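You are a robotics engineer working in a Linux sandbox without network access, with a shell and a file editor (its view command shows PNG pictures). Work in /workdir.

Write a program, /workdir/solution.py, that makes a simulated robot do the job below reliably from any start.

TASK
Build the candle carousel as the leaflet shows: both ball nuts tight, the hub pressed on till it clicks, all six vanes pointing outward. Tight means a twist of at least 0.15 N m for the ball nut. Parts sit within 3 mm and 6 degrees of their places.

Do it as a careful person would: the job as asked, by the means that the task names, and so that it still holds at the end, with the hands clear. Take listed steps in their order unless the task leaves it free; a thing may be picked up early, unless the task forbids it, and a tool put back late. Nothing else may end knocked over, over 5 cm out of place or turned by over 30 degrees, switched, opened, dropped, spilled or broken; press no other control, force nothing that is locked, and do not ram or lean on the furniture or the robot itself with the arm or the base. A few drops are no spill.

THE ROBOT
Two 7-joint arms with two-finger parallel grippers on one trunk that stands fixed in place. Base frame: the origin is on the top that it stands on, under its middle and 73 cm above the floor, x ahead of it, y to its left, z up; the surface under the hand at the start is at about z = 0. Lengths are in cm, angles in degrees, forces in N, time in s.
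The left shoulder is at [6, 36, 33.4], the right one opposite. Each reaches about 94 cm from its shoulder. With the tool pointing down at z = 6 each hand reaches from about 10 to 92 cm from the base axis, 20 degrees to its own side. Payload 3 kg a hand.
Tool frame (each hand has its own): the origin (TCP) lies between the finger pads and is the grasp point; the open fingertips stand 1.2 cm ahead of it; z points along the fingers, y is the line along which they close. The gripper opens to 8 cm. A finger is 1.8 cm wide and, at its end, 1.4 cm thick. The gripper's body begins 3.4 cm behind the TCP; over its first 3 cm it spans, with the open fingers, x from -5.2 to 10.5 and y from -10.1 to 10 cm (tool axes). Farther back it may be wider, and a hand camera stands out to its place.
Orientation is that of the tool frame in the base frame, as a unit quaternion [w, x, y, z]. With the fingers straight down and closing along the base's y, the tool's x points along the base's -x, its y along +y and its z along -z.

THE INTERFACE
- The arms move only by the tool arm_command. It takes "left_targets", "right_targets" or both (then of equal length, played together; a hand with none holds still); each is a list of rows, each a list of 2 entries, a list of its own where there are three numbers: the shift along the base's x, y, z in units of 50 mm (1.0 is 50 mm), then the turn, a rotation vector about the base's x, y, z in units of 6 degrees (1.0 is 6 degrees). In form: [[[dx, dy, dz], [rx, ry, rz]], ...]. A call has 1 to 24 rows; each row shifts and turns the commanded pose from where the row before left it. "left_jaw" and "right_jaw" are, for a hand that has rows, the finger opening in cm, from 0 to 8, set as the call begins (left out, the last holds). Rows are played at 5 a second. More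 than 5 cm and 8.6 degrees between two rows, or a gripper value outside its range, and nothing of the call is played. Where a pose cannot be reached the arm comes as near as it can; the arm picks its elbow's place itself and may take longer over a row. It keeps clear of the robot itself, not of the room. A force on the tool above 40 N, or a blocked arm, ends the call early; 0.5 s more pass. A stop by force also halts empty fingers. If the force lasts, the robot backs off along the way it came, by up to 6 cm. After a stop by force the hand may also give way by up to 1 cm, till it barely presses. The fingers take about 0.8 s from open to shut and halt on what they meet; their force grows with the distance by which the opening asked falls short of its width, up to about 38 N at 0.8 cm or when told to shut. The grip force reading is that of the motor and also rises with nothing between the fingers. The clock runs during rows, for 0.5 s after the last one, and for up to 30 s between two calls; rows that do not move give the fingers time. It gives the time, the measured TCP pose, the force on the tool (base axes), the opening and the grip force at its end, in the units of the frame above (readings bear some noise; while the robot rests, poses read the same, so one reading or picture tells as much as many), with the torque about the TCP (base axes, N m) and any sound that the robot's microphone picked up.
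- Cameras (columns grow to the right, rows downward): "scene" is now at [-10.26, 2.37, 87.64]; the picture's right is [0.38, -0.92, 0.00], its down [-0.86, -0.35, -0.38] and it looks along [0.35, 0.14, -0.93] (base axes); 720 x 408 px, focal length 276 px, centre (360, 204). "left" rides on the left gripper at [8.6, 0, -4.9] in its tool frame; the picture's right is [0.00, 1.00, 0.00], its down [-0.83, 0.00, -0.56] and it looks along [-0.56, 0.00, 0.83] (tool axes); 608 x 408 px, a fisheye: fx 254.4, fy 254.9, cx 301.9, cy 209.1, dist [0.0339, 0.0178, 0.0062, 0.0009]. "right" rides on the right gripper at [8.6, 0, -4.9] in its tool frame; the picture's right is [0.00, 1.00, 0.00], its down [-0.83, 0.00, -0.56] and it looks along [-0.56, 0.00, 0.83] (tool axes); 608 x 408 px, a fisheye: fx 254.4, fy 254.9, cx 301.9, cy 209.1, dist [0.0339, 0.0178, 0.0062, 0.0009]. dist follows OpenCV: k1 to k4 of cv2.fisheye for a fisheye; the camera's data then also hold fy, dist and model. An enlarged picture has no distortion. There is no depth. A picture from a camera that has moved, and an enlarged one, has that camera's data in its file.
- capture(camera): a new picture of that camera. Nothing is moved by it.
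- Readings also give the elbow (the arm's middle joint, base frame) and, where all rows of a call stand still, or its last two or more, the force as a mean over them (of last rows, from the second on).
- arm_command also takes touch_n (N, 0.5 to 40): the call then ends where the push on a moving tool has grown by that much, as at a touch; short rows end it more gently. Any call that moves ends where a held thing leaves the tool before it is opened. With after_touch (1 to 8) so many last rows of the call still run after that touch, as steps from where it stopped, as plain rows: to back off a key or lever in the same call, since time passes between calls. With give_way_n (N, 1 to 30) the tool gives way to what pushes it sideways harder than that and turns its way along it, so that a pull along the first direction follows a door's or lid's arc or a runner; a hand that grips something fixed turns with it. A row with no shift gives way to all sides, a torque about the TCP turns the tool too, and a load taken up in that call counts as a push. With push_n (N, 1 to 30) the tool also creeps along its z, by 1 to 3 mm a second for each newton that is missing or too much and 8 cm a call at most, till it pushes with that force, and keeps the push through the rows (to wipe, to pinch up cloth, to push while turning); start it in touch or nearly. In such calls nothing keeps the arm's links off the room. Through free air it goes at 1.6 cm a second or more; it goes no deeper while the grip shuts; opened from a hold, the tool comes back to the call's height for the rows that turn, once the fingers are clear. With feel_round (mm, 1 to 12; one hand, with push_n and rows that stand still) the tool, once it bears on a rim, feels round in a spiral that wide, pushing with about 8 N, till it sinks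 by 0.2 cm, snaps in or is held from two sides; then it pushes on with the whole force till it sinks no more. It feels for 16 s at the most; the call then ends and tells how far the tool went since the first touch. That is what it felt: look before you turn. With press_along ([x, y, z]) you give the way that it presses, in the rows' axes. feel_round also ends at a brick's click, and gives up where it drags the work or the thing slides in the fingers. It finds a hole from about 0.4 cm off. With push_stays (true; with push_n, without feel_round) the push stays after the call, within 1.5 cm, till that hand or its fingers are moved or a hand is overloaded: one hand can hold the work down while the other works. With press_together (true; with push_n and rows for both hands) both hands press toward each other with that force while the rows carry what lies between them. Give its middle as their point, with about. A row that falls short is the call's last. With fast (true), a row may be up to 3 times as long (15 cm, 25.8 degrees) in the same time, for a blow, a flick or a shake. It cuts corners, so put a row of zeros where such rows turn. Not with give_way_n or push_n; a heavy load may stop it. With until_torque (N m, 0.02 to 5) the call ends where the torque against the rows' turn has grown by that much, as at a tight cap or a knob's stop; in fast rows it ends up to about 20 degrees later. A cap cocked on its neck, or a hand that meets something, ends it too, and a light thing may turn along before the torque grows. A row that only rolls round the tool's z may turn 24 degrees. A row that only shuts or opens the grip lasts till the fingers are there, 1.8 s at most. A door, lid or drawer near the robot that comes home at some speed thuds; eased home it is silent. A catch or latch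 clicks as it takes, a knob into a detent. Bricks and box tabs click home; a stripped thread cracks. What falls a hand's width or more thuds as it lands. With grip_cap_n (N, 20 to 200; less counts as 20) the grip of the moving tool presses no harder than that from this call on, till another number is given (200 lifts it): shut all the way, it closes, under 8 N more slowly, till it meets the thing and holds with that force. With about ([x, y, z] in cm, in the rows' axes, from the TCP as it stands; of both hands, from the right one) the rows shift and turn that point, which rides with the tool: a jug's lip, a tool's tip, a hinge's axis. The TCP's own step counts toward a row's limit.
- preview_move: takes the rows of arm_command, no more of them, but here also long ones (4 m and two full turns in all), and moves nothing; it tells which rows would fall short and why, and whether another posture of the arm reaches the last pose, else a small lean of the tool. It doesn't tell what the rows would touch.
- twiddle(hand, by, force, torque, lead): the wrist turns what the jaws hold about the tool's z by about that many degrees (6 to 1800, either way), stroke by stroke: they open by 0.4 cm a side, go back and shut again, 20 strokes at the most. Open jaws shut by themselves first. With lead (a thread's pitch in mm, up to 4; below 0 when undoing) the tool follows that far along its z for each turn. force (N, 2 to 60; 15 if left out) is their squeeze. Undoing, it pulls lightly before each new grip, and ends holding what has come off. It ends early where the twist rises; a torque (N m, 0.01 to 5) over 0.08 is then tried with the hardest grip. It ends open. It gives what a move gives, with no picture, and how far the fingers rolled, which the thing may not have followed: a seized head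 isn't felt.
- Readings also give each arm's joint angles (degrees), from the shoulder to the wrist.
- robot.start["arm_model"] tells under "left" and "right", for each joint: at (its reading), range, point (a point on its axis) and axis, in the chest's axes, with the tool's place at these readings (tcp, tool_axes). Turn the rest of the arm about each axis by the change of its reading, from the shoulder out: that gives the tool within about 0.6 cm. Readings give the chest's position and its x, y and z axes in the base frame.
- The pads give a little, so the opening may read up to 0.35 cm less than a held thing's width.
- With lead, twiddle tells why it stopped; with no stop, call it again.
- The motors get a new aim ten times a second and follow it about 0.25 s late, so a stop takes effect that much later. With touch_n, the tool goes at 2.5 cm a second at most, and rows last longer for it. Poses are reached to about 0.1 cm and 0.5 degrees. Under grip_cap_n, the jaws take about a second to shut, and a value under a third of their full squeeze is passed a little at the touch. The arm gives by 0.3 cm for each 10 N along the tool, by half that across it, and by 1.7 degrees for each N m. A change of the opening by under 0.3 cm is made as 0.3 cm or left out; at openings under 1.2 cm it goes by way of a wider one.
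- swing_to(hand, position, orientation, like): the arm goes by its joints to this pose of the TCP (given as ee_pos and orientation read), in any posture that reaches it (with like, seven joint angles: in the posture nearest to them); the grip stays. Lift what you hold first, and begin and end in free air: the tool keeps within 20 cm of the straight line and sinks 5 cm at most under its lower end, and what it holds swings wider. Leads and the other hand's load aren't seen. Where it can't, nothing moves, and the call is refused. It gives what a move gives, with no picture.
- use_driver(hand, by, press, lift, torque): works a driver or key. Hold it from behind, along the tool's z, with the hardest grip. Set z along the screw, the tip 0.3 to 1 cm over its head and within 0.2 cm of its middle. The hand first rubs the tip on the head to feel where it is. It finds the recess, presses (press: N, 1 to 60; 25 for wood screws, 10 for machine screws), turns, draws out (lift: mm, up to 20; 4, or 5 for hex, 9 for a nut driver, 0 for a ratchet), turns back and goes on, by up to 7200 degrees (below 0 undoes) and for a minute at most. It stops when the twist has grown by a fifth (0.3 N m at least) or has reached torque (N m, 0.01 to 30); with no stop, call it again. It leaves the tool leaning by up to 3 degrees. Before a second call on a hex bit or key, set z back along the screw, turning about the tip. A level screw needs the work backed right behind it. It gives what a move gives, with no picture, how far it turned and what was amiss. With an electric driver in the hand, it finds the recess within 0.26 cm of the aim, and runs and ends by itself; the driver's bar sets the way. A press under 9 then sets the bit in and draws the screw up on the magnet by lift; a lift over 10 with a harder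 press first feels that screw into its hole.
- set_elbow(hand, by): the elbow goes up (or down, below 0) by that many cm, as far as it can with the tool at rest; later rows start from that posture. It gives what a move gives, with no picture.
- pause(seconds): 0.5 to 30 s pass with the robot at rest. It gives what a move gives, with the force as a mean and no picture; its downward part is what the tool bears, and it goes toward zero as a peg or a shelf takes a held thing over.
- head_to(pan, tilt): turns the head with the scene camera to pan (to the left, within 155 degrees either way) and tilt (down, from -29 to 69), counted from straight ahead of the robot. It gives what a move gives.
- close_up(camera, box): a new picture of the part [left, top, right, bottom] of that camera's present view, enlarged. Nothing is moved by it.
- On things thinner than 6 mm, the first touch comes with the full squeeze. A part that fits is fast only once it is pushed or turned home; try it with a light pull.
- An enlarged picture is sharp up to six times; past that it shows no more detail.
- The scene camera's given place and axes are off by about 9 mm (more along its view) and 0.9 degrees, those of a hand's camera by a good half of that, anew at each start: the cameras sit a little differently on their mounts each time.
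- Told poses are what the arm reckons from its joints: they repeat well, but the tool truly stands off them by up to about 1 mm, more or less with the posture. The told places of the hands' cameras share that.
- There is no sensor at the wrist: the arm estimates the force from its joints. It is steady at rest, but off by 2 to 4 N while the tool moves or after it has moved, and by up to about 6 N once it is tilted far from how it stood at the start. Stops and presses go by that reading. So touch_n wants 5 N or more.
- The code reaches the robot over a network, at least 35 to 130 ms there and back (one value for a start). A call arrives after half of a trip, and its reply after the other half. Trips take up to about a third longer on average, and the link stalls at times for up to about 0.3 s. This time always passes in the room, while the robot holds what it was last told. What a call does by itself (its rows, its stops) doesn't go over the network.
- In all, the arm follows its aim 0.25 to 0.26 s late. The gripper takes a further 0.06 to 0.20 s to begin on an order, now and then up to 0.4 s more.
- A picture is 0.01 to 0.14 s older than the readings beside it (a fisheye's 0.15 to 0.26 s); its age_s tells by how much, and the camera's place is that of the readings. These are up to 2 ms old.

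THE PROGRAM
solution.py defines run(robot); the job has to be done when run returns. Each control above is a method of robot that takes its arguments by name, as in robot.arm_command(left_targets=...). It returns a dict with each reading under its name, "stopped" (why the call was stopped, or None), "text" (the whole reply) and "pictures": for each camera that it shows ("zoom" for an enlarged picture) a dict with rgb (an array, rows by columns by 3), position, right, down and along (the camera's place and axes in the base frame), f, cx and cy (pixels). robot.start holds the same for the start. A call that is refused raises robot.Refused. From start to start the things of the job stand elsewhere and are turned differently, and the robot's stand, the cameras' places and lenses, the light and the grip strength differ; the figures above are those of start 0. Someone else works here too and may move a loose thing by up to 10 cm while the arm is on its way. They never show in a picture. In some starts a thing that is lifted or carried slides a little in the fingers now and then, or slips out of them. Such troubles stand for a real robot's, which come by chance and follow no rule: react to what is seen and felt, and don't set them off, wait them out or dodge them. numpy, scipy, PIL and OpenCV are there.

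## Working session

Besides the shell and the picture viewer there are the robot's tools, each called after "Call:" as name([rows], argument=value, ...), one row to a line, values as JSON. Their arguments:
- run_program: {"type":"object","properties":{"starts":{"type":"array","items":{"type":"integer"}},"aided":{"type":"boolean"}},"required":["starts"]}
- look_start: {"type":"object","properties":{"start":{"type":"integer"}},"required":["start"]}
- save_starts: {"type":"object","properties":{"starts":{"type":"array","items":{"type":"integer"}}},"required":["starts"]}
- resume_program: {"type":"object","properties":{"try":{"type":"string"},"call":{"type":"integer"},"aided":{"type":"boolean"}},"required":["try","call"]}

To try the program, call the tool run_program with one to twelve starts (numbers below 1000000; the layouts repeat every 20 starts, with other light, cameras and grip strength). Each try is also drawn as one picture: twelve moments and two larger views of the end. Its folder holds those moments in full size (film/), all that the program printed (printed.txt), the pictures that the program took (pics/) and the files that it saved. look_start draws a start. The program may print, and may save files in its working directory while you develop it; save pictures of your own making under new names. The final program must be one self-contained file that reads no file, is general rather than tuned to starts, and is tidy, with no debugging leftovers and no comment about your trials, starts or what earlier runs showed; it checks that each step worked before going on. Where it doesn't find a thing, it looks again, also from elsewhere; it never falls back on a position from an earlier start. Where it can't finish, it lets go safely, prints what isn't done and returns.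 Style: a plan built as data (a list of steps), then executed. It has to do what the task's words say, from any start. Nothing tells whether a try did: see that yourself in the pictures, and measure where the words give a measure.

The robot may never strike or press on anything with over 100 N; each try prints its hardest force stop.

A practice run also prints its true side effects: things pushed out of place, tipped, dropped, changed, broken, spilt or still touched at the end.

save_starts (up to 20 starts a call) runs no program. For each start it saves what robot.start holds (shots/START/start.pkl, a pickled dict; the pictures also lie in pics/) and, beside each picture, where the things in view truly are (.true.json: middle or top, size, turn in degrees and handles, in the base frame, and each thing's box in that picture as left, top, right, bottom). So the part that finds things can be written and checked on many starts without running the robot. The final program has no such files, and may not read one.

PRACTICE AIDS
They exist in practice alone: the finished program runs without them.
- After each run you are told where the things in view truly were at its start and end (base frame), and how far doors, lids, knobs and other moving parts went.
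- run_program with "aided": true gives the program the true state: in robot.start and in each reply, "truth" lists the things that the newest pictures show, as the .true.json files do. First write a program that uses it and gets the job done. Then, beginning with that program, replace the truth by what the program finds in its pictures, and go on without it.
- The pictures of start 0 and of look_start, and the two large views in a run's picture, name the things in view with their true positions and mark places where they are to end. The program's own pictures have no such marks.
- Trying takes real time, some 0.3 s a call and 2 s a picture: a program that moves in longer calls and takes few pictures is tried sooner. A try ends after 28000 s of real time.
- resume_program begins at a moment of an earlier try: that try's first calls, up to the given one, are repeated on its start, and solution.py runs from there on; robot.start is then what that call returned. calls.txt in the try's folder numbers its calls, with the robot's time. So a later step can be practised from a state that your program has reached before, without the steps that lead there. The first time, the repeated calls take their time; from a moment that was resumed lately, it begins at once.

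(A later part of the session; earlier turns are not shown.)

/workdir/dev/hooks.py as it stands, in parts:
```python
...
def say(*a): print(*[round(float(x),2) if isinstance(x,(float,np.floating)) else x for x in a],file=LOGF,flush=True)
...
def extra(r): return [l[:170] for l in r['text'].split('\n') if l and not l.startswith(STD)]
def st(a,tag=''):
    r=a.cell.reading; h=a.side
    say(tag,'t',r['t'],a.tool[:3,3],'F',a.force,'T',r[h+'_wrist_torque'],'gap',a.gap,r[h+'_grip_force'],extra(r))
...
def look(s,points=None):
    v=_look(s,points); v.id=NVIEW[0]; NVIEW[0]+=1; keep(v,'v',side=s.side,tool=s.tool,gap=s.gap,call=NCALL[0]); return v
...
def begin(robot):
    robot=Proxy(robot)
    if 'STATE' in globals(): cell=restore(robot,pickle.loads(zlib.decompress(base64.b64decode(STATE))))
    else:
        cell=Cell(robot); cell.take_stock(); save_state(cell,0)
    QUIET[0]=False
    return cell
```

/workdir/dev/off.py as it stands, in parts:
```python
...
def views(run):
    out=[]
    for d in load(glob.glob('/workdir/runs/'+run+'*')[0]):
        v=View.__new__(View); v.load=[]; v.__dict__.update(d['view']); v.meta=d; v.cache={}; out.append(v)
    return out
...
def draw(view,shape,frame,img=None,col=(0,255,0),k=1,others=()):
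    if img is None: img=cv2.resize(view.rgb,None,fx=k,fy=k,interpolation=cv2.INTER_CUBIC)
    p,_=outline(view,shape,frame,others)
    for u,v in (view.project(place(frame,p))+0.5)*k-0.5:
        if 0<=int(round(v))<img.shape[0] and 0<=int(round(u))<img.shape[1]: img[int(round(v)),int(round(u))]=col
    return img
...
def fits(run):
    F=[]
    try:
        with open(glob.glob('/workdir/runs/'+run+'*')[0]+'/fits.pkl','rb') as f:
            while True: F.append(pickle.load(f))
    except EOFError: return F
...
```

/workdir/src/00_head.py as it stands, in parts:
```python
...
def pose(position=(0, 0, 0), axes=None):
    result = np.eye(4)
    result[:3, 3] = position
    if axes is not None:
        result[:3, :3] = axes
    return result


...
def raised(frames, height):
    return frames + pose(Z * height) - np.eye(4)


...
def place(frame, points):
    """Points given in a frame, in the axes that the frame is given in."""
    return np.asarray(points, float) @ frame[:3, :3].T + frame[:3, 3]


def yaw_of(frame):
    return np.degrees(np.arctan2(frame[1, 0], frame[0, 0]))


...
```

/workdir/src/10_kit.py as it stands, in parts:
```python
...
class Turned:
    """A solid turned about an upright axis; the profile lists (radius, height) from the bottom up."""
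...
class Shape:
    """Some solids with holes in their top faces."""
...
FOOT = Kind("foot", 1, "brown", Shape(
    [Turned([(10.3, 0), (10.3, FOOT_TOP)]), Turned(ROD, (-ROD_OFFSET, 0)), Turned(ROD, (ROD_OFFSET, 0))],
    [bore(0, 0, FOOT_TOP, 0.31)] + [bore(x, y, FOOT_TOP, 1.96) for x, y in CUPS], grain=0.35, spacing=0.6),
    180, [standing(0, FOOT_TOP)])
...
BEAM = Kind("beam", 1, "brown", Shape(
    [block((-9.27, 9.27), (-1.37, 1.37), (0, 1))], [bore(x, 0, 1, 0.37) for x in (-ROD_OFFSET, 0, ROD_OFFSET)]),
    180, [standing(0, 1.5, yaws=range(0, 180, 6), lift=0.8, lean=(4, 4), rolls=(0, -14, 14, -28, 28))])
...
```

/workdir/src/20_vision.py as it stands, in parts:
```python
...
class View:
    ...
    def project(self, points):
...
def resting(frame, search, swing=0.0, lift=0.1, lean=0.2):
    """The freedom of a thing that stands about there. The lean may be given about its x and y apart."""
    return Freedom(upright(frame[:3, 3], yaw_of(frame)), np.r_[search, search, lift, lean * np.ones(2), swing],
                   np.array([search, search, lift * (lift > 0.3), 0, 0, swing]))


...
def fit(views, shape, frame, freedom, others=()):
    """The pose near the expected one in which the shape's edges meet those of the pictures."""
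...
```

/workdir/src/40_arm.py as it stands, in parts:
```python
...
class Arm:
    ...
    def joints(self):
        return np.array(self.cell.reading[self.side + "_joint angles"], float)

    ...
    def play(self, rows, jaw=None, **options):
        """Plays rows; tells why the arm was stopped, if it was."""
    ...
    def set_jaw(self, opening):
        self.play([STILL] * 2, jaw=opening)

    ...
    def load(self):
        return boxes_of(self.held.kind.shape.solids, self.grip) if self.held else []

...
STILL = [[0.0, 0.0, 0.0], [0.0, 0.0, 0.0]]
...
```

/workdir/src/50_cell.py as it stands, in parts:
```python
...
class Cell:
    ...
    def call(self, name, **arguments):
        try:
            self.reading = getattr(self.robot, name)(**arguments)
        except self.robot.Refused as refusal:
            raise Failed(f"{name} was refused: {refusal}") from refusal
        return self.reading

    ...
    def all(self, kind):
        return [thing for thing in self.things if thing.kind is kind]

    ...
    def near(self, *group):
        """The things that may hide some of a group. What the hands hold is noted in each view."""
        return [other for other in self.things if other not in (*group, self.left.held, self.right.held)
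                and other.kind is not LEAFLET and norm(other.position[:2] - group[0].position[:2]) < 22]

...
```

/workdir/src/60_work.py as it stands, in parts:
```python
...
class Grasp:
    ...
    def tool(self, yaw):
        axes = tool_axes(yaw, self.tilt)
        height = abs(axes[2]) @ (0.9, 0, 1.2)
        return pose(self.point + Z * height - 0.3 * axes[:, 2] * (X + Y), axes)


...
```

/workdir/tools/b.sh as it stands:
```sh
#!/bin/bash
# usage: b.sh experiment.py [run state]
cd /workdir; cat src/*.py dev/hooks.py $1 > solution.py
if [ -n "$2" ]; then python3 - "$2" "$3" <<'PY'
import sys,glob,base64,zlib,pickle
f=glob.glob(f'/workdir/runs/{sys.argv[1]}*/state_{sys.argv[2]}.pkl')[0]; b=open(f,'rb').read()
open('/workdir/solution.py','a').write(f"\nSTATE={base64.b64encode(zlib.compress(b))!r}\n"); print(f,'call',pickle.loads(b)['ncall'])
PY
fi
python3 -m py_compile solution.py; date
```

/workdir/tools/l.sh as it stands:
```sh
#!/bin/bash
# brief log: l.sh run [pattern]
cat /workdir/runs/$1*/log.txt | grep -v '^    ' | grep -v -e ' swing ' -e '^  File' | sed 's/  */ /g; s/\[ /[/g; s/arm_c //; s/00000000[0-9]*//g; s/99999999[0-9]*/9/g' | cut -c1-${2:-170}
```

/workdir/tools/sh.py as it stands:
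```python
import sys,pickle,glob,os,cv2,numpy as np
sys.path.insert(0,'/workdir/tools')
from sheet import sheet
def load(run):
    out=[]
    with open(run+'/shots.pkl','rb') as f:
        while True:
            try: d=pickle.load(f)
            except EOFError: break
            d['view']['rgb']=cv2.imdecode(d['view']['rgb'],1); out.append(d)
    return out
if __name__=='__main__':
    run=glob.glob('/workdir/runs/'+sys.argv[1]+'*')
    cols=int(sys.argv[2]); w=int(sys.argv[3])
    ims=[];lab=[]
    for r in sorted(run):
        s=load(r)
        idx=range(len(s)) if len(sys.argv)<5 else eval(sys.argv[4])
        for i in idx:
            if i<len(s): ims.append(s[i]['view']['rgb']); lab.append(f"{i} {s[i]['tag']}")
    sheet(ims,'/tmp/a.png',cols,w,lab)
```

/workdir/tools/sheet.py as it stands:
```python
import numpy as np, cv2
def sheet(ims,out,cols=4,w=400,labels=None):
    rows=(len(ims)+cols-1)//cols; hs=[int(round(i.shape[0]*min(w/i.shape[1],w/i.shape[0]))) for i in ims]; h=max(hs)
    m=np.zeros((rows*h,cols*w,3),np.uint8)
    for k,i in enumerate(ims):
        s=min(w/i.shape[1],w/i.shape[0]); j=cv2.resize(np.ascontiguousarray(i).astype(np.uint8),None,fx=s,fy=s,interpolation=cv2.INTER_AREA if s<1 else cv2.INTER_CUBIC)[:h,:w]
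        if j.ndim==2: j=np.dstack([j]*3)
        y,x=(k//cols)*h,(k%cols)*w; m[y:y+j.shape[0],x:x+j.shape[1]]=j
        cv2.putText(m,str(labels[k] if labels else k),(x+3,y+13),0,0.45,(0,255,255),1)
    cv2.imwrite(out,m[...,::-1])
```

View /tmp/a.png

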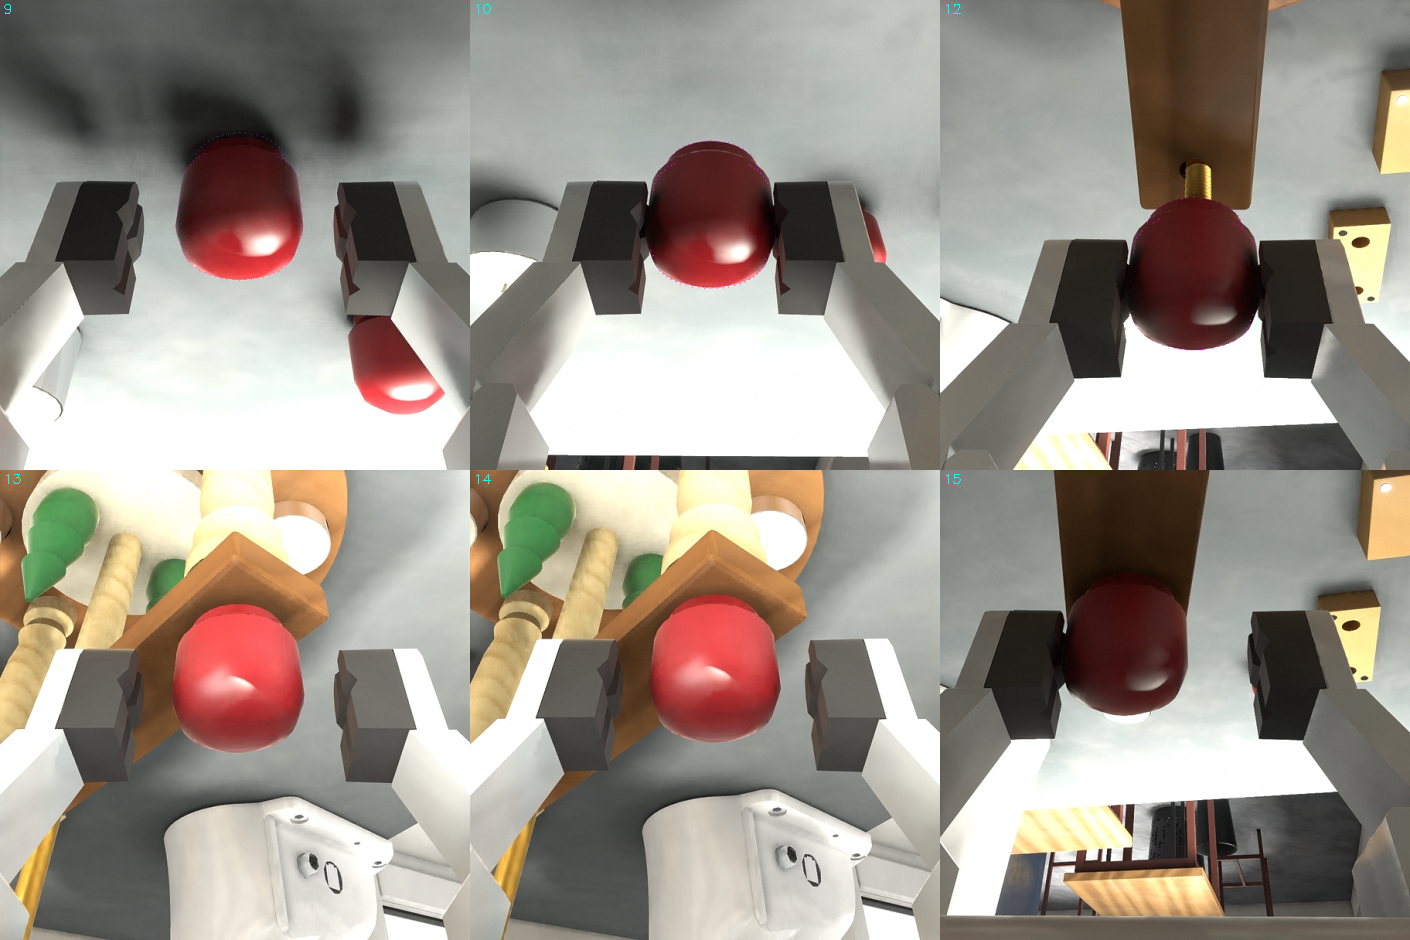

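```bash
cd /workdir && cat > /tmp/e.py <<'EOF'
def run(robot):
    cell=begin(robot); a=cell.left; NCALL[0]=402
    cell.call('pause',seconds=0.5); say(a.joints); st(a)
    foot=cell.all(FOOT)[0]; beam=cell.all(BEAM)[0]; nut=a.held; a.held=None
    def roll(d,**o):
        n=max(1,int(np.ceil(abs(d)/18)))
        return a.play([[[0,0,0],[0,0,-d/n/6]]]*n+[STILL]*2,**o)
    def see():
        v=a.look(); QUIET[0]=True
        s=fit([v],BEAM.shape,beam.frame,resting(raised(beam.frame,0),1.0,8),cell.near(beam)); QUIET[0]=False
        beam.frame=s.frame; return round(s.match,2),s.frame[:2,3],round(yaw_of(s.frame),1)
    try:
        roll(-170); say(a.joints,see())
        a.set_jaw(0)
        for k in range(30):
            roll(12 if k<4 else 6)
            r=cell.reading; say('R',k,a.joints[6],r['left_wrist_torque'],r['left_grip_force'],see() if k%3==2 else '')
            if abs(r['left_wrist_torque'][2])>0.6: break
    except Exception: say(traceback.format_exc())
EOF
tools/b.sh /tmp/e.py 021 nut
```

```text
/workdir/runs/021_start3/state_nut.pkl call 398
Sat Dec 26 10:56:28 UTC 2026
```

Call:
resume_program(try="021_start3", call=402)

```text
start 3: the program ran to its end; ended at 761 s after 44 calls; force stops 0; side effects: carousel nut is still touched; picture: runs/022_start3/film.png
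truly, at the start (base frame, cm): carousel foot middle [31.6, 5.5, 7.4], turned -97.0 degrees; tall tealight middle [21.9, -10.1, 1.0], turned -84.0 degrees; tall tealight middle [15.1, -13.7, 1.0], turned -111.0 degrees; tall tealight middle [17.4, -22.4, 1.0], turned -119.0 degrees; tall tealight middle [22.1, -30.4, 1.0], turned -79.0 degrees; turntable with spindle middle [42.5, -13.0, 9.3], turned -90.0 degrees; turned tree middle [39.0, -22.7, 3.5], turned -90.0 degrees; turned pillar middle [33.6, -10.8, 5.3], turned -100.0 degrees; turned tree middle [39.0, -28.3, 3.5], turned -90.0 degrees; turned pillar middle [28.9, -15.9, 5.3], turned -77.0 degrees; cross beam middle [42.0, 30.3, 0.5], turned -82.0 degrees; wooden vane middle [24.5, 39.9, 1.9], turned -90.0 degrees; wooden vane middle [29.7, 39.9, 1.9], turned -90.0 degrees; wooden vane middle [34.9, 39.9, 1.9], turned -90.0 degrees; wooden vane middle [24.5, 25.9, 1.9], turned -90.0 degrees; wooden vane middle [29.7, 25.9, 1.9], turned -90.0 degrees
truly, at the end (base frame, cm): carousel foot middle [31.6, 5.6, 7.4], turned -98.0 degrees; tall tealight middle [38.4, 9.1, 2.2], turned -77.0 degrees; tall tealight middle [37.2, 0.3, 2.2], turned 30.0 degrees; tall tealight middle [24.8, 2.1, 2.2], turned -142.0 degrees; tall tealight middle [22.1, -30.4, 1.0], turned -79.0 degrees; turntable with spindle middle [31.6, 5.6, 9.5], turned -101.0 degrees; turned tree middle [28.7, 6.1, 5.7], turned 124.0 degrees; turned pillar middle [30.5, -2.2, 7.3], turned -108.0 degrees; turned tree middle [34.4, 5.0, 5.7], turned -41.0 degrees; turned pillar middle [32.7, 13.3, 7.3], turned -98.0 degrees; cross beam middle [31.6, 5.6, 13.0], turned 82.0 degrees; wooden vane middle [24.5, 39.9, 1.9], turned -90.0 degrees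; wooden vane middle [29.7, 39.9, 1.9], turned -90.0 degrees; wooden vane middle [34.9, 39.9, 1.9], turned -90.0 degrees; wooden vane middle [24.5, 25.9, 1.9], turned -90.0 degrees; wooden vane middle [29.7, 25.9, 1.9], turned -90.0 degrees
```

```bash
cd /workdir && tools/l.sh 022 200 | grep -v '^ #' | sed 's/np.float64//g; s/array//g'
```

```text
[24.7 2.2 32.1 147. 0.3 30.2 -180.6]
 t 716.8 [30.49 -2.11 15.56] F [0.5 -0.2 -0.2] T [0.02, 0.06, -0.11] gap 3.79 0.0 []
[30.1 2.5 27.1 145.8 -5.2 32.6 -5.6] (np.float32(0.66), ([31.5, 5.6]), (-98.0))
R 0 -17.3 [0.25, 0.1, 0.12] 34.5 
R 1 -28.9 [0.01, -0.22, 0.1] 35.0 
R 2 -41.2 [0.13, 0.06, 0.11] 35.1 (np.float32(0.61), ([31.62, 5.64]), (-97.4))
R 3 -53.3 [-0.09, -0.27, 0.11] 35.3 
R 4 -59.8 [-0.04, -0.18, 0.12] 35.3 
R 5 -65.7 [0.09, -0.19, 0.02] 34.4 (np.float32(0.64), ([31.53, 5.66]), (-97.4))
R 6 -71.9 [0.05, -0.11, 0.01] 35.6 
R 7 -78.6 [-0.02, 0.02, -0.03] 34.4 
R 8 -84.6 [-0.07, -0.12, -0.06] 35.3 (np.float32(0.71), ([31.44, 5.52]), (-97.4))
R 9 -91.2 [0.08, 0.05, -0.05] 34.2 
R 10 -97.4 [0.06, 0.04, -0.04] 35.0 
R 11 -103.6 [-0.12, 0.01, 0.1] 35.9 (np.float32(0.76), ([31.39, 5.58]), (-97.3))
R 12 -109.7 [-0.16, -0.03, 0.18] 35.0 
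R 13 -116.4 [-0.03, -0.07, 0.13] 34.8 
R 14 -122.1 [0.02, 0.07, 0.08] 35.7 (np.float32(0.79), ([31.38, 5.64]), (-97.3))
R 15 -128.1 [0.06, -0.01, 0.06] 35.0 
R 16 -134.2 [0.15, 0.03, 0.03] 35.3 
R 17 -141.2 [0.18, -0.01, -0.09] 34.5 (np.float32(0.86), ([31.5 , 5.64]), (-97.7))
R 18 -147.2 [0.09, 0.13, 0.02] 35.0 
R 19 -153.9 [-0.22, 0.17, 0.02] 34.8 
R 20 -160.1 [0.03, 0.15, 0.09] 35.5 (np.float32(0.85), ([31.51, 5.72]), (-97.7))
R 21 -166.3 [-0.13, 0.19, 0.02] 35.2 
R 22 -172.5 [-0.05, 0.2, 0.01] 35.4 
R 23 -179.1 [-0.13, 0.13, 0.08] 34.4 (np.float32(0.84), ([31.52, 5.75]), (-97.8))
R 24 -185.2 [0.0, 0.22, 0.03] 35.1 
R 25 -191.0 [-0.01, 0.23, 0.0] 35.0 
R 26 -197.1 [0.03, 0.17, 0.06] 34.8 (np.float32(0.81), ([31.59, 5.77]), (-97.8))
R 27 -203.1 [-0.09, 0.17, 0.1] 35.6 
R 28 -208.9 [-0.09, -0.07, 0.13] 35.5 
R 29 -208.0 [-0.03, -0.07, -0.1] 35.2 (np.float32(0.83), ([31.65, 5.71]), (-98.2))
```

```bash
cd /workdir && cat > /tmp/e.py <<'EOF'
def run(robot):
    cell=begin(robot); a=cell.left; NCALL[0]=402
    cell.call('pause',seconds=0.5); say(a.joints,a.chain.low,a.chain.high); st(a)
    foot=cell.all(FOOT)[0]; beam=cell.all(BEAM)[0]; nut=a.held; a.held=None
    def roll(d,step=18,**o):
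        n=max(1,int(np.ceil(abs(d)/step)))
        return a.play([[[0,0,0],[0,0,-d/n/6]]]*n+[STILL]*2,**o)
    def see():
        v=a.look(); QUIET[0]=True
        s=fit([v],BEAM.shape,beam.frame,resting(raised(beam.frame,0),1.0,8),cell.near(beam)); QUIET[0]=False
        beam.frame=s.frame; return round(float(s.match),2),s.frame[:2,3].round(2).tolist(),round(float(yaw_of(s.frame)),1)
    def rep(tag,look=True):
        r=cell.reading; say(tag,a.joints[6],r['left_wrist_torque'][2],a.force,r['left_grip_force'],see() if look else '',(r['stopped'] or '')[:70],extra(r)[:2])
    try:
        roll(-170); a.set_jaw(0); roll(170); rep('A'); a.set_jaw(3.4); roll(-200); rep('B'); a.set_jaw(0)
        for k in range(30):
            y0=yaw_of(beam.frame); roll(6); rep('R%d'%k)
            if abs(yaw_of(beam.frame)+97.5)>9: break
        for k in range(5):
            roll(3,3,push_n=15); rep('P%d'%k)
    except Exception: say(traceback.format_exc())
EOF
tools/b.sh /tmp/e.py 021 nut
```

```text
/workdir/runs/021_start3/state_nut.pkl call 398
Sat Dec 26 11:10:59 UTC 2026
```

Call:
resume_program(try="021_start3", call=402)

```text
start 3: the program ran to its end; ended at 756 s after 43 calls; force stops 0; side effects: carousel nut is still touched; picture: runs/023_start3/film.png
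truly, at the start (base frame, cm): carousel foot middle [31.6, 5.5, 7.4], turned -97.0 degrees; tall tealight middle [21.9, -10.1, 1.0], turned -84.0 degrees; tall tealight middle [15.1, -13.7, 1.0], turned -111.0 degrees; tall tealight middle [17.4, -22.4, 1.0], turned -119.0 degrees; tall tealight middle [22.1, -30.4, 1.0], turned -79.0 degrees; turntable with spindle middle [42.5, -13.0, 9.3], turned -90.0 degrees; turned tree middle [39.0, -22.7, 3.5], turned -90.0 degrees; turned pillar middle [33.6, -10.8, 5.3], turned -100.0 degrees; turned tree middle [39.0, -28.3, 3.5], turned -90.0 degrees; turned pillar middle [28.9, -15.9, 5.3], turned -77.0 degrees; cross beam middle [42.0, 30.3, 0.5], turned -82.0 degrees; wooden vane middle [24.5, 39.9, 1.9], turned -90.0 degrees; wooden vane middle [29.7, 39.9, 1.9], turned -90.0 degrees; wooden vane middle [34.9, 39.9, 1.9], turned -90.0 degrees; wooden vane middle [24.5, 25.9, 1.9], turned -90.0 degrees; wooden vane middle [29.7, 25.9, 1.9], turned -90.0 degrees
truly, at the end (base frame, cm): carousel foot middle [33.3, 5.2, 7.4], turned -109.0 degrees; tall tealight middle [40.7, 7.3, 2.2], turned -88.0 degrees; tall tealight middle [37.8, -1.0, 2.2], turned 19.0 degrees; tall tealight middle [26.0, 3.1, 2.2], turned -153.0 degrees; tall tealight middle [22.1, -30.4, 1.0], turned -79.0 degrees; turntable with spindle middle [33.3, 5.2, 9.5], turned -113.0 degrees; turned tree middle [30.6, 6.3, 5.7], turned 112.0 degrees; turned pillar middle [30.7, -2.2, 7.2], turned -119.0 degrees; turned tree middle [36.0, 4.1, 5.7], turned -52.0 degrees; turned pillar middle [35.9, 12.6, 7.3], turned -109.0 degrees; cross beam middle [33.4, 5.2, 13.0], turned 70.0 degrees; wooden vane middle [24.5, 39.9, 1.9], turned -90.0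 degrees; wooden vane middle [29.7, 39.9, 1.9], turned -90.0 degrees; wooden vane middle [34.9, 39.9, 1.9], turned -90.0 degrees; wooden vane middle [24.5, 25.9, 1.9], turned -90.0 degrees; wooden vane middle [29.7, 25.9, 1.9], turned -90.0 degrees
```

```bash
cd /workdir && tools/l.sh 023 220 | grep -v '^ #'
```

```text
[24.7 2.2 32.1 147. 0.3 30.2 -180.6] [-164. -99. -164. 6. -164. -33. -209.] [164. 99. 164. 174. 164. 179. 119.]
 t 716.7 [30.5 -2.1 15.55] F [0.5 -0.1 -0.2] T [0.01, 0.09, -0.09] gap 3.79 0.1 []
A -181.0 0.05 [0.3 -0.5 0.4] 35.0 (0.86, [31.51, 5.72], -97.8) []
B 23.5 -0.05 [-0.4 0.6 0.8] 0.1 (0.54, [31.6, 5.6], -97.5) []
R0 18.1 -0.1 [0.6 0.2 -0.5] 35.0 (0.58, [31.64, 5.65], -97.5) []
R1 12.2 -0.1 [0.7 -0.1 -0.1] 34.6 (0.61, [31.64, 5.65], -97.5) []
R2 6.6 -0.01 [-0.3 -2. 0.1] 34.8 (0.66, [31.69, 5.66], -97.7) []
R3 0.4 0.08 [0. 0.4 0.5] 35.5 (0.64, [31.68, 5.64], -97.8) []
R4 -5.5 0.16 [0.2 -0.5 -1. ] 35.0 (0.62, [31.68, 5.64], -97.8) []
R5 -11.3 0.11 [-0.1 0.2 0.1] 34.9 (0.63, [31.66, 5.63], -97.8) []
R6 -17.1 0.11 [-0.6 -0.2 0.8] 35.1 (0.61, [31.64, 5.64], -97.8) []
R7 -23.0 0.18 [0.7 -1.2 -0.5] 35.2 (0.51, [31.62, 5.63], -97.8) []
R8 -28.8 0.17 [-1. 0.4 -0.4] 35.4 (0.52, [31.6, 5.58], -97.8) []
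R9 -35.0 0.22 [-1.4 -0.4 -0.5] 34.9 (0.62, [31.66, 5.54], -98.3) []
R10 -41.0 0.21 [-0.5 -0.1 0.7] 34.6 (0.43, [32.31, 5.83], -102.5) []
R11 -46.8 0.13 [-0.6 0.4 -0.2] 35.0 (0.55, [32.97, 5.33], -107.9) []
P0 -49.7 0.29 [-7.4 6.1 16.3] 35.3 (0.58, [32.96, 5.26], -107.9) []
P1 -52.6 0.29 [-6.5 4.7 13.5] 35.2 (0.54, [33.03, 5.33], -108.0) []
P2 -55.8 0.38 [-4.9 2.8 16.1] 34.8 (0.61, [33.34, 5.15], -109.6) []
P3 -58.5 0.39 [-4.2 2.5 15.2] 34.8 (0.59, [33.38, 5.2], -109.6) []
P4 -61.6 0.43 [-3.7 1.3 15.2] 34.9 (0.53, [33.37, 5.2], -109.6) []
```

```bash
cd /workdir && cat > /tmp/e.py <<'EOF'
def run(robot):
    cell=begin(robot); a=cell.left; NCALL[0]=402
    cell.call('pause',seconds=0.5)
    foot=cell.all(FOOT)[0]; beam=cell.all(BEAM)[0]; nut=a.held; a.held=None
    def roll(d,step=18,**o):
        n=max(1,int(np.ceil(abs(d)/step)))
        return a.play([[[0,0,0],[0,0,-d/n/6]]]*n+[STILL]*2,**o)
    def see():
        v=a.look(); QUIET[0]=True
        s=fit([v],BEAM.shape,beam.frame,resting(raised(beam.frame,0),1.0,8),cell.near(beam)); QUIET[0]=False
        beam.frame=s.frame; return round(float(s.match),2),s.frame[:2,3].round(2).tolist(),round(float(yaw_of(s.frame)),1)
    def rep(tag,look=True):
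        r=cell.reading; say(tag,a.joints[6],round(yaw_of(a.tool),1),r['left_wrist_torque'][2],a.force,a.tool[:3,3],see() if look else '',(r['stopped'] or '')[:70],[l for l in extra(r) if 'ound' in l or 'rack' in l])
    try:
        roll(-170); a.set_jaw(0); roll(170); a.set_jaw(3.4); roll(-200)
        for rep_ in range(2):
            T=[]
            for k in range(10): roll(12); T.append((round(a.joints[6]),cell.reading['left_wrist_torque'][2]))
            say('free',T); roll(-120)
        a.set_jaw(0); rep('G')
        for k in range(14):
            roll(12,4,push_n=25,until_torque=0.3); rep('P%d'%k)
            if abs(yaw_of(beam.frame)+97.5)>7: break
        a.set_jaw(3.4); rep('open'); a.set_jaw(0)
        for k in range(3):
            roll(-5,5); rep('B%d'%k)
        for k in range(4):
            roll(-5,5,push_n=10); rep('BP%d'%k)
    except Exception: say(traceback.format_exc())
EOF
tools/b.sh /tmp/e.py 021 nut
```

```text
/workdir/runs/021_start3/state_nut.pkl call 398
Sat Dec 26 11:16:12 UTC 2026
```

Call:
resume_program(try="021_start3", call=402)

```text
start 3: the program ran to its end; ended at 791 s after 69 calls; force stops 0; side effects: carousel nut is still touched; picture: runs/024_start3/film.png
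truly, at the start (base frame, cm): carousel foot middle [31.6, 5.5, 7.4], turned -97.0 degrees; tall tealight middle [21.9, -10.1, 1.0], turned -84.0 degrees; tall tealight middle [15.1, -13.7, 1.0], turned -111.0 degrees; tall tealight middle [17.4, -22.4, 1.0], turned -119.0 degrees; tall tealight middle [22.1, -30.4, 1.0], turned -79.0 degrees; turntable with spindle middle [42.5, -13.0, 9.3], turned -90.0 degrees; turned tree middle [39.0, -22.7, 3.5], turned -90.0 degrees; turned pillar middle [33.6, -10.8, 5.3], turned -100.0 degrees; turned tree middle [39.0, -28.3, 3.5], turned -90.0 degrees; turned pillar middle [28.9, -15.9, 5.3], turned -77.0 degrees; cross beam middle [42.0, 30.3, 0.5], turned -82.0 degrees; wooden vane middle [24.5, 39.9, 1.9], turned -90.0 degrees; wooden vane middle [29.7, 39.9, 1.9], turned -90.0 degrees; wooden vane middle [34.9, 39.9, 1.9], turned -90.0 degrees; wooden vane middle [24.5, 25.9, 1.9], turned -90.0 degrees; wooden vane middle [29.7, 25.9, 1.9], turned -90.0 degrees
truly, at the end (base frame, cm): carousel foot middle [31.2, 5.0, 7.4], turned -91.0 degrees; tall tealight middle [37.5, 9.4, 2.2], turned -70.0 degrees; tall tealight middle [37.4, 0.5, 2.2], turned 38.0 degrees; tall tealight middle [25.0, 0.7, 2.2], turned -134.0 degrees; tall tealight middle [22.1, -30.4, 1.0], turned -79.0 degrees; turntable with spindle middle [31.2, 5.0, 9.5], turned -94.0 degrees; turned tree middle [28.3, 5.3, 5.7], turned 131.0 degrees; turned pillar middle [31.1, -2.8, 7.2], turned -101.0 degrees; turned tree middle [34.1, 4.8, 5.7], turned -34.0 degrees; turned pillar middle [31.3, 12.9, 7.3], turned -91.0 degrees; cross beam middle [31.2, 5.1, 13.0], turned 89.0 degrees; wooden vane middle [24.5, 39.9, 1.9], turned -90.0 degrees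; wooden vane middle [29.7, 39.9, 1.9], turned -90.0 degrees; wooden vane middle [34.9, 39.9, 1.9], turned -90.0 degrees; wooden vane middle [24.5, 25.9, 1.9], turned -90.0 degrees; wooden vane middle [29.7, 25.9, 1.9], turned -90.0 degrees
```

```bash
cd /workdir && tools/l.sh 024 220 | grep -v '^ #'
```

```text
free [(12, -0.17), (1, -0.17), (-11, -0.15), (-23, -0.1), (-35, 0.04), (-47, 0.17), (-59, -0.06), (-71, 0.13), (-84, 0.21), (-96, 0.08)]
free [(12, 0.02), (1, 0.04), (-11, 0.04), (-23, 0.12), (-35, 0.11), (-47, 0.06), (-59, 0.02), (-72, -0.05), (-84, -0.01), (-97, -0.01)]
G 23.4 143.0 0.12 [0.6 -0.8 1. ] [30.51 -2.16 15.61] (0.55, [31.6, 5.61], -97.4) []
P0 11.8 131.1 0.02 [-4.6 4.1 25.1] [30.6 -2.24 15.47] (0.59, [31.63, 5.6], -97.5) []
P1 0.5 118.7 0.17 [-4.7 2.2 23.6] [30.6 -2.29 15.11] (0.6, [31.68, 5.63], -97.6) []
P2 -10.5 107.3 0.18 [-3.5 0.6 21.1] [30.61 -2.36 14.88] (0.61, [31.67, 5.59], -97.7) []
P3 -22.1 95.0 0.08 [-4.6 0.7 25.5] [30.57 -2.37 14.83] (0.47, [31.63, 5.58], -97.8) []
P4 -29.4 87.5 0.03 [1.8 -0.4 1.5] [30.58 -2.38 14.83] (0.54, [31.52, 5.6], -96.8) stopped in row 3 (left hand): the torque grew by the amount asked; the []
P5 -30.8 86.3 0.14 [1.1 1.7 1. ] [30.55 -2.4 14.85] (0.56, [31.4, 5.6], -96.0) stopped in row 2 (left hand): the torque grew by the amount asked; the []
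P6 -35.1 82.3 -0.06 [0.4 -0.4 2. ] [30.63 -2.44 14.83] (0.56, [31.45, 5.58], -95.5) stopped in row 3 (left hand): the torque grew by the amount asked; the []
P7 -35.6 82.0 0.11 [-1.9 0.6 1.8] [30.64 -2.44 14.84] (0.56, [31.55, 5.57], -96.2) stopped in row 2 (left hand): the torque grew by the amount asked; the []
P8 -41.3 76.4 0.08 [0. 0.6 1.6] [30.74 -2.57 14.84] (0.6, [32.05, 5.4], -98.9) stopped in row 3 (left hand): the torque grew by the amount asked; the []
P9 -47.4 70.2 0.05 [-1. 0.5 2.6] [30.83 -2.75 14.85] (0.61, [32.73, 5.11], -103.1) stopped in row 4 (left hand): the torque grew by the amount asked; the []
P10 -52.3 65.3 -0.08 [-1.3 -0.2 2.1] [30.97 -2.94 14.84] (0.55, [33.51, 4.75], -107.8) stopped in row 3 (left hand): the torque grew by the amount asked; the []
open -52.3 65.3 0.0 [-0.9 -0.2 0. ] [30.96 -2.93 14.83] (0.54, [33.51, 4.76], -107.8) []
B0 -47.6 70.1 0.08 [0.5 -1.2 -0.3] [30.98 -2.94 14.85] (0.56, [33.02, 4.91], -104.1) []
B1 -42.8 75.0 -0.06 [-1.7 0.1 0.6] [30.98 -2.93 14.85] (0.6, [32.42, 4.99], -99.8) []
B2 -37.5 80.0 0.03 [1.5 -1. 0.5] [30.99 -2.94 14.85] (0.6, [31.79, 5.13], -95.2) []
BP0 -32.2 84.8 -0.21 [-0.6 0. 7.1] [31. -3.05 14.86] (0.71, [31.22, 5.33], -91.1) []
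BP1 -27.0 89.8 -0.3 [-3.1 1.8 11.5] [31.03 -3.06 14.86] (0.68, [31.2, 4.93], -91.1) []
BP2 -22.0 94.9 -0.3 [0. 1.3 9.8] [31.07 -3.07 14.85] (0.7, [31.19, 5.01], -90.9) []
BP3 -16.9 100.3 -0.2 [0.4 2.8 11.7] [31.09 -3.07 14.85] (0.8, [31.18, 5.02], -91.0) []
```

```bash
cd /workdir && tools/l.sh 023 220 | grep push_n | cut -c1-120; python3 - <<'EOF'
import json,glob
for n in range(20):
    f=glob.glob(f'/workdir/shots/{n}/**/*scene.true.json',recursive=True)[0]
    d=json.load(open(f))
    if n==0: print(type(d), (d if isinstance(d,list) else list(d.values())[0])[0])
    L=d if isinstance(d,list) else d['things']
    t=[x for x in L if 'foot' in str(x.get('name'))][0]
    print(n,t.get('middle'),[v for k,v in t.items() if 'turn' in k],len(L),end=' | ')
EOF
```

```text
 #436 l 3 {'push_n': 15} t 749.8 [30.5 -2.18 15.59] F [-7.4 6.1 16.3] g 2.41 
 #438 l 3 {'push_n': 15} t 751.3 [30.52 -2.2 15.52] F [-6.5 4.7 13.5] g 2.42 
 #440 l 3 {'push_n': 15} t 752.7 [30.63 -2.26 15.49] F [-4.9 2.8 16.1] g 2.44 
 #442 l 3 {'push_n': 15} t 754.2 [30.62 -2.28 15.48] F [-4.2 2.5 15.2] g 2.44 
 #444 l 3 {'push_n': 15} t 755.6 [30.59 -2.31 15.48] F [-3.7 1.3 15.2] g 2.46 Traceback (most recent call last):
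  File "<stdin>", line 5, in <module>
TypeError: 'float' object is not subscriptable
```

```bash
cd /workdir && python3 - <<'EOF'
import json,glob
for n in range(20):
    f=glob.glob(f'/workdir/shots/{n}/**/*scene.true.json',recursive=True)[0]
    d=json.load(open(f))
    L=[v for v in d.values() if isinstance(v,list)][0]
    if n==0: print(d.keys(),L[0])
    t=[x for x in L if 'foot' in str(x)][0]
    print(n,t.get('middle'),[v for k,v in t.items() if 'turn' in k],len(L),end=' | ')
EOF
```

```text
dict_keys(['time_s', 'things']) {'name': 'carousel foot', 'centre': [33.6, 14.2, 7.4], 'size': [20.5, 20.5, 14.7], 'yaw': -93.0, 'tilt': 0, 'foot_top_z': [0.0, 14.7], 'box': [345, 152, 405, 210]}
0 None [] 16 | 1 None [] 16 | 2 None [] 16 | 3 None [] 16 | 4 None [] 16 | 5 None [] 16 | 6 None [] 16 | 7 None [] 16 | 8 None [] 16 | 9 None [] 16 | 10 None [] 16 | 11 None [] 16 | 12 None [] 16 | 13 None [] 16 | 14 None [] 16 | 15 None [] 16 | 16 None [] 16 | 17 None [] 16 | 18 None [] 16 | 19 None [] 16 | 
```

```bash
cd /workdir && python3 - <<'EOF'
import json,glob
for n in range(20):
    L=json.load(open(glob.glob(f'/workdir/shots/{n}/**/*scene.true.json',recursive=True)[0]))['things']
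    t=[x for x in L if 'foot' in x['name']][0]
    print(n,t['centre'][:2],t['yaw'],end=' | ')
names=set()
for f in glob.glob('/workdir/shots/*/**/*.true.json',recursive=True):
    for x in json.load(open(f))['things']: names.add(x['name'])
print(names)
for f in glob.glob('/workdir/shots/[0-3]/**/*t.true.json',recursive=True):
    L=json.load(open(f))['things']; print(f,len(L),[x for x in L if 'nut' in x['name'] or 'hub' in x['name']])
EOF
```

```text
0 [33.6, 14.2] -93.0 | 1 [33.8, 7.9] -90.0 | 2 [28.0, 7.2] -88.0 | 3 [31.6, 5.5] -97.0 | 4 [29.2, 5.4] -104.0 | 5 [29.8, 5.8] -83.0 | 6 [34.2, 16.8] -105.0 | 7 [29.6, 14.1] -93.0 | 8 [34.4, 18.0] -86.0 | 9 [33.0, 6.5] -107.0 | 10 [30.9, 6.0] -78.0 | 11 [36.4, 16.1] -88.0 | 12 [33.0, 16.7] -79.0 | 13 [36.7, 7.6] -94.0 | 14 [34.9, 14.1] -93.0 | 15 [31.1, 5.3] -102.0 | 16 [28.7, 6.2] -95.0 | 17 [36.4, 6.5] -88.0 | 18 [33.3, 13.9] -90.0 | 19 [36.8, 5.1] -99.0 | {'turned tree', 'tall tealight', 'cross beam', 'wooden vane', 'turntable with spindle', 'carousel foot', 'turned pillar'}
/workdir/shots/3/pics/000_right.true.json 16 []
/workdir/shots/3/pics/000_left.true.json 16 []
/workdir/shots/2/pics/000_right.true.json 16 []
/workdir/shots/2/pics/000_left.true.json 16 []
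/workdir/shots/0/pics/000_right.true.json 16 []
/workdir/shots/0/pics/000_left.true.json 16 []
/workdir/shots/1/pics/000_right.true.json 16 []
/workdir/shots/1/pics/000_left.true.json 16 []
```

```bash
cd /workdir && cat > /tmp/n.py <<'EOF'
exec(open('/workdir/dev/off.py').read())
from scipy.optimize import least_squares
V=views('021_start3'); F=[f for f in fits('021') if f['name']=='ball nut']
# profile: r0,h0 collar; R,h1,h2 barrel; r3,h3; r4,h4
def shp(p): return Shape([Turned([(p[0],0),(p[0],p[1]),(p[2],p[3]),(p[2],p[4]),(p[5],p[6]),(p[7],p[8])])],grain=0.06)
p=np.array([1.0,0.3,1.25,0.55,1.55,1.0,1.95,0.5,2.2])
ims=[]
for i,fr in ((8,pose((28.96,-22.74,-0.1))),(9,pose((28.96,-22.74,-0.1))),(10,pose((28.93,-22.79,3.32))),(12,pose((30.76,-2.1,15.06)))):
    v=V[i]; px=v.project(place(fr,shp(p).cloud)); c=px.mean(0); h=np.ptp(px,axis=0).max()*0.65
    k=450/(2*h); img=draw(v,shp(p),fr,None,(0,255,0),k)
    x0,y0=((c-h+0.5)*k).astype(int); ims.append(img[max(y0,0):y0+450,max(x0,0):x0+450])
    print(i,v.eye-fr[:3,3])
sheet(ims,'/tmp/a.png',4,350,['']*4)
EOF
python3 /tmp/n.py
```

```text
8 [ 0.27  8.32 10.43]
9 [0.2  8.56 7.11]
10 [0.22 8.45 6.94]
12 [1.09 8.5  6.72]
```

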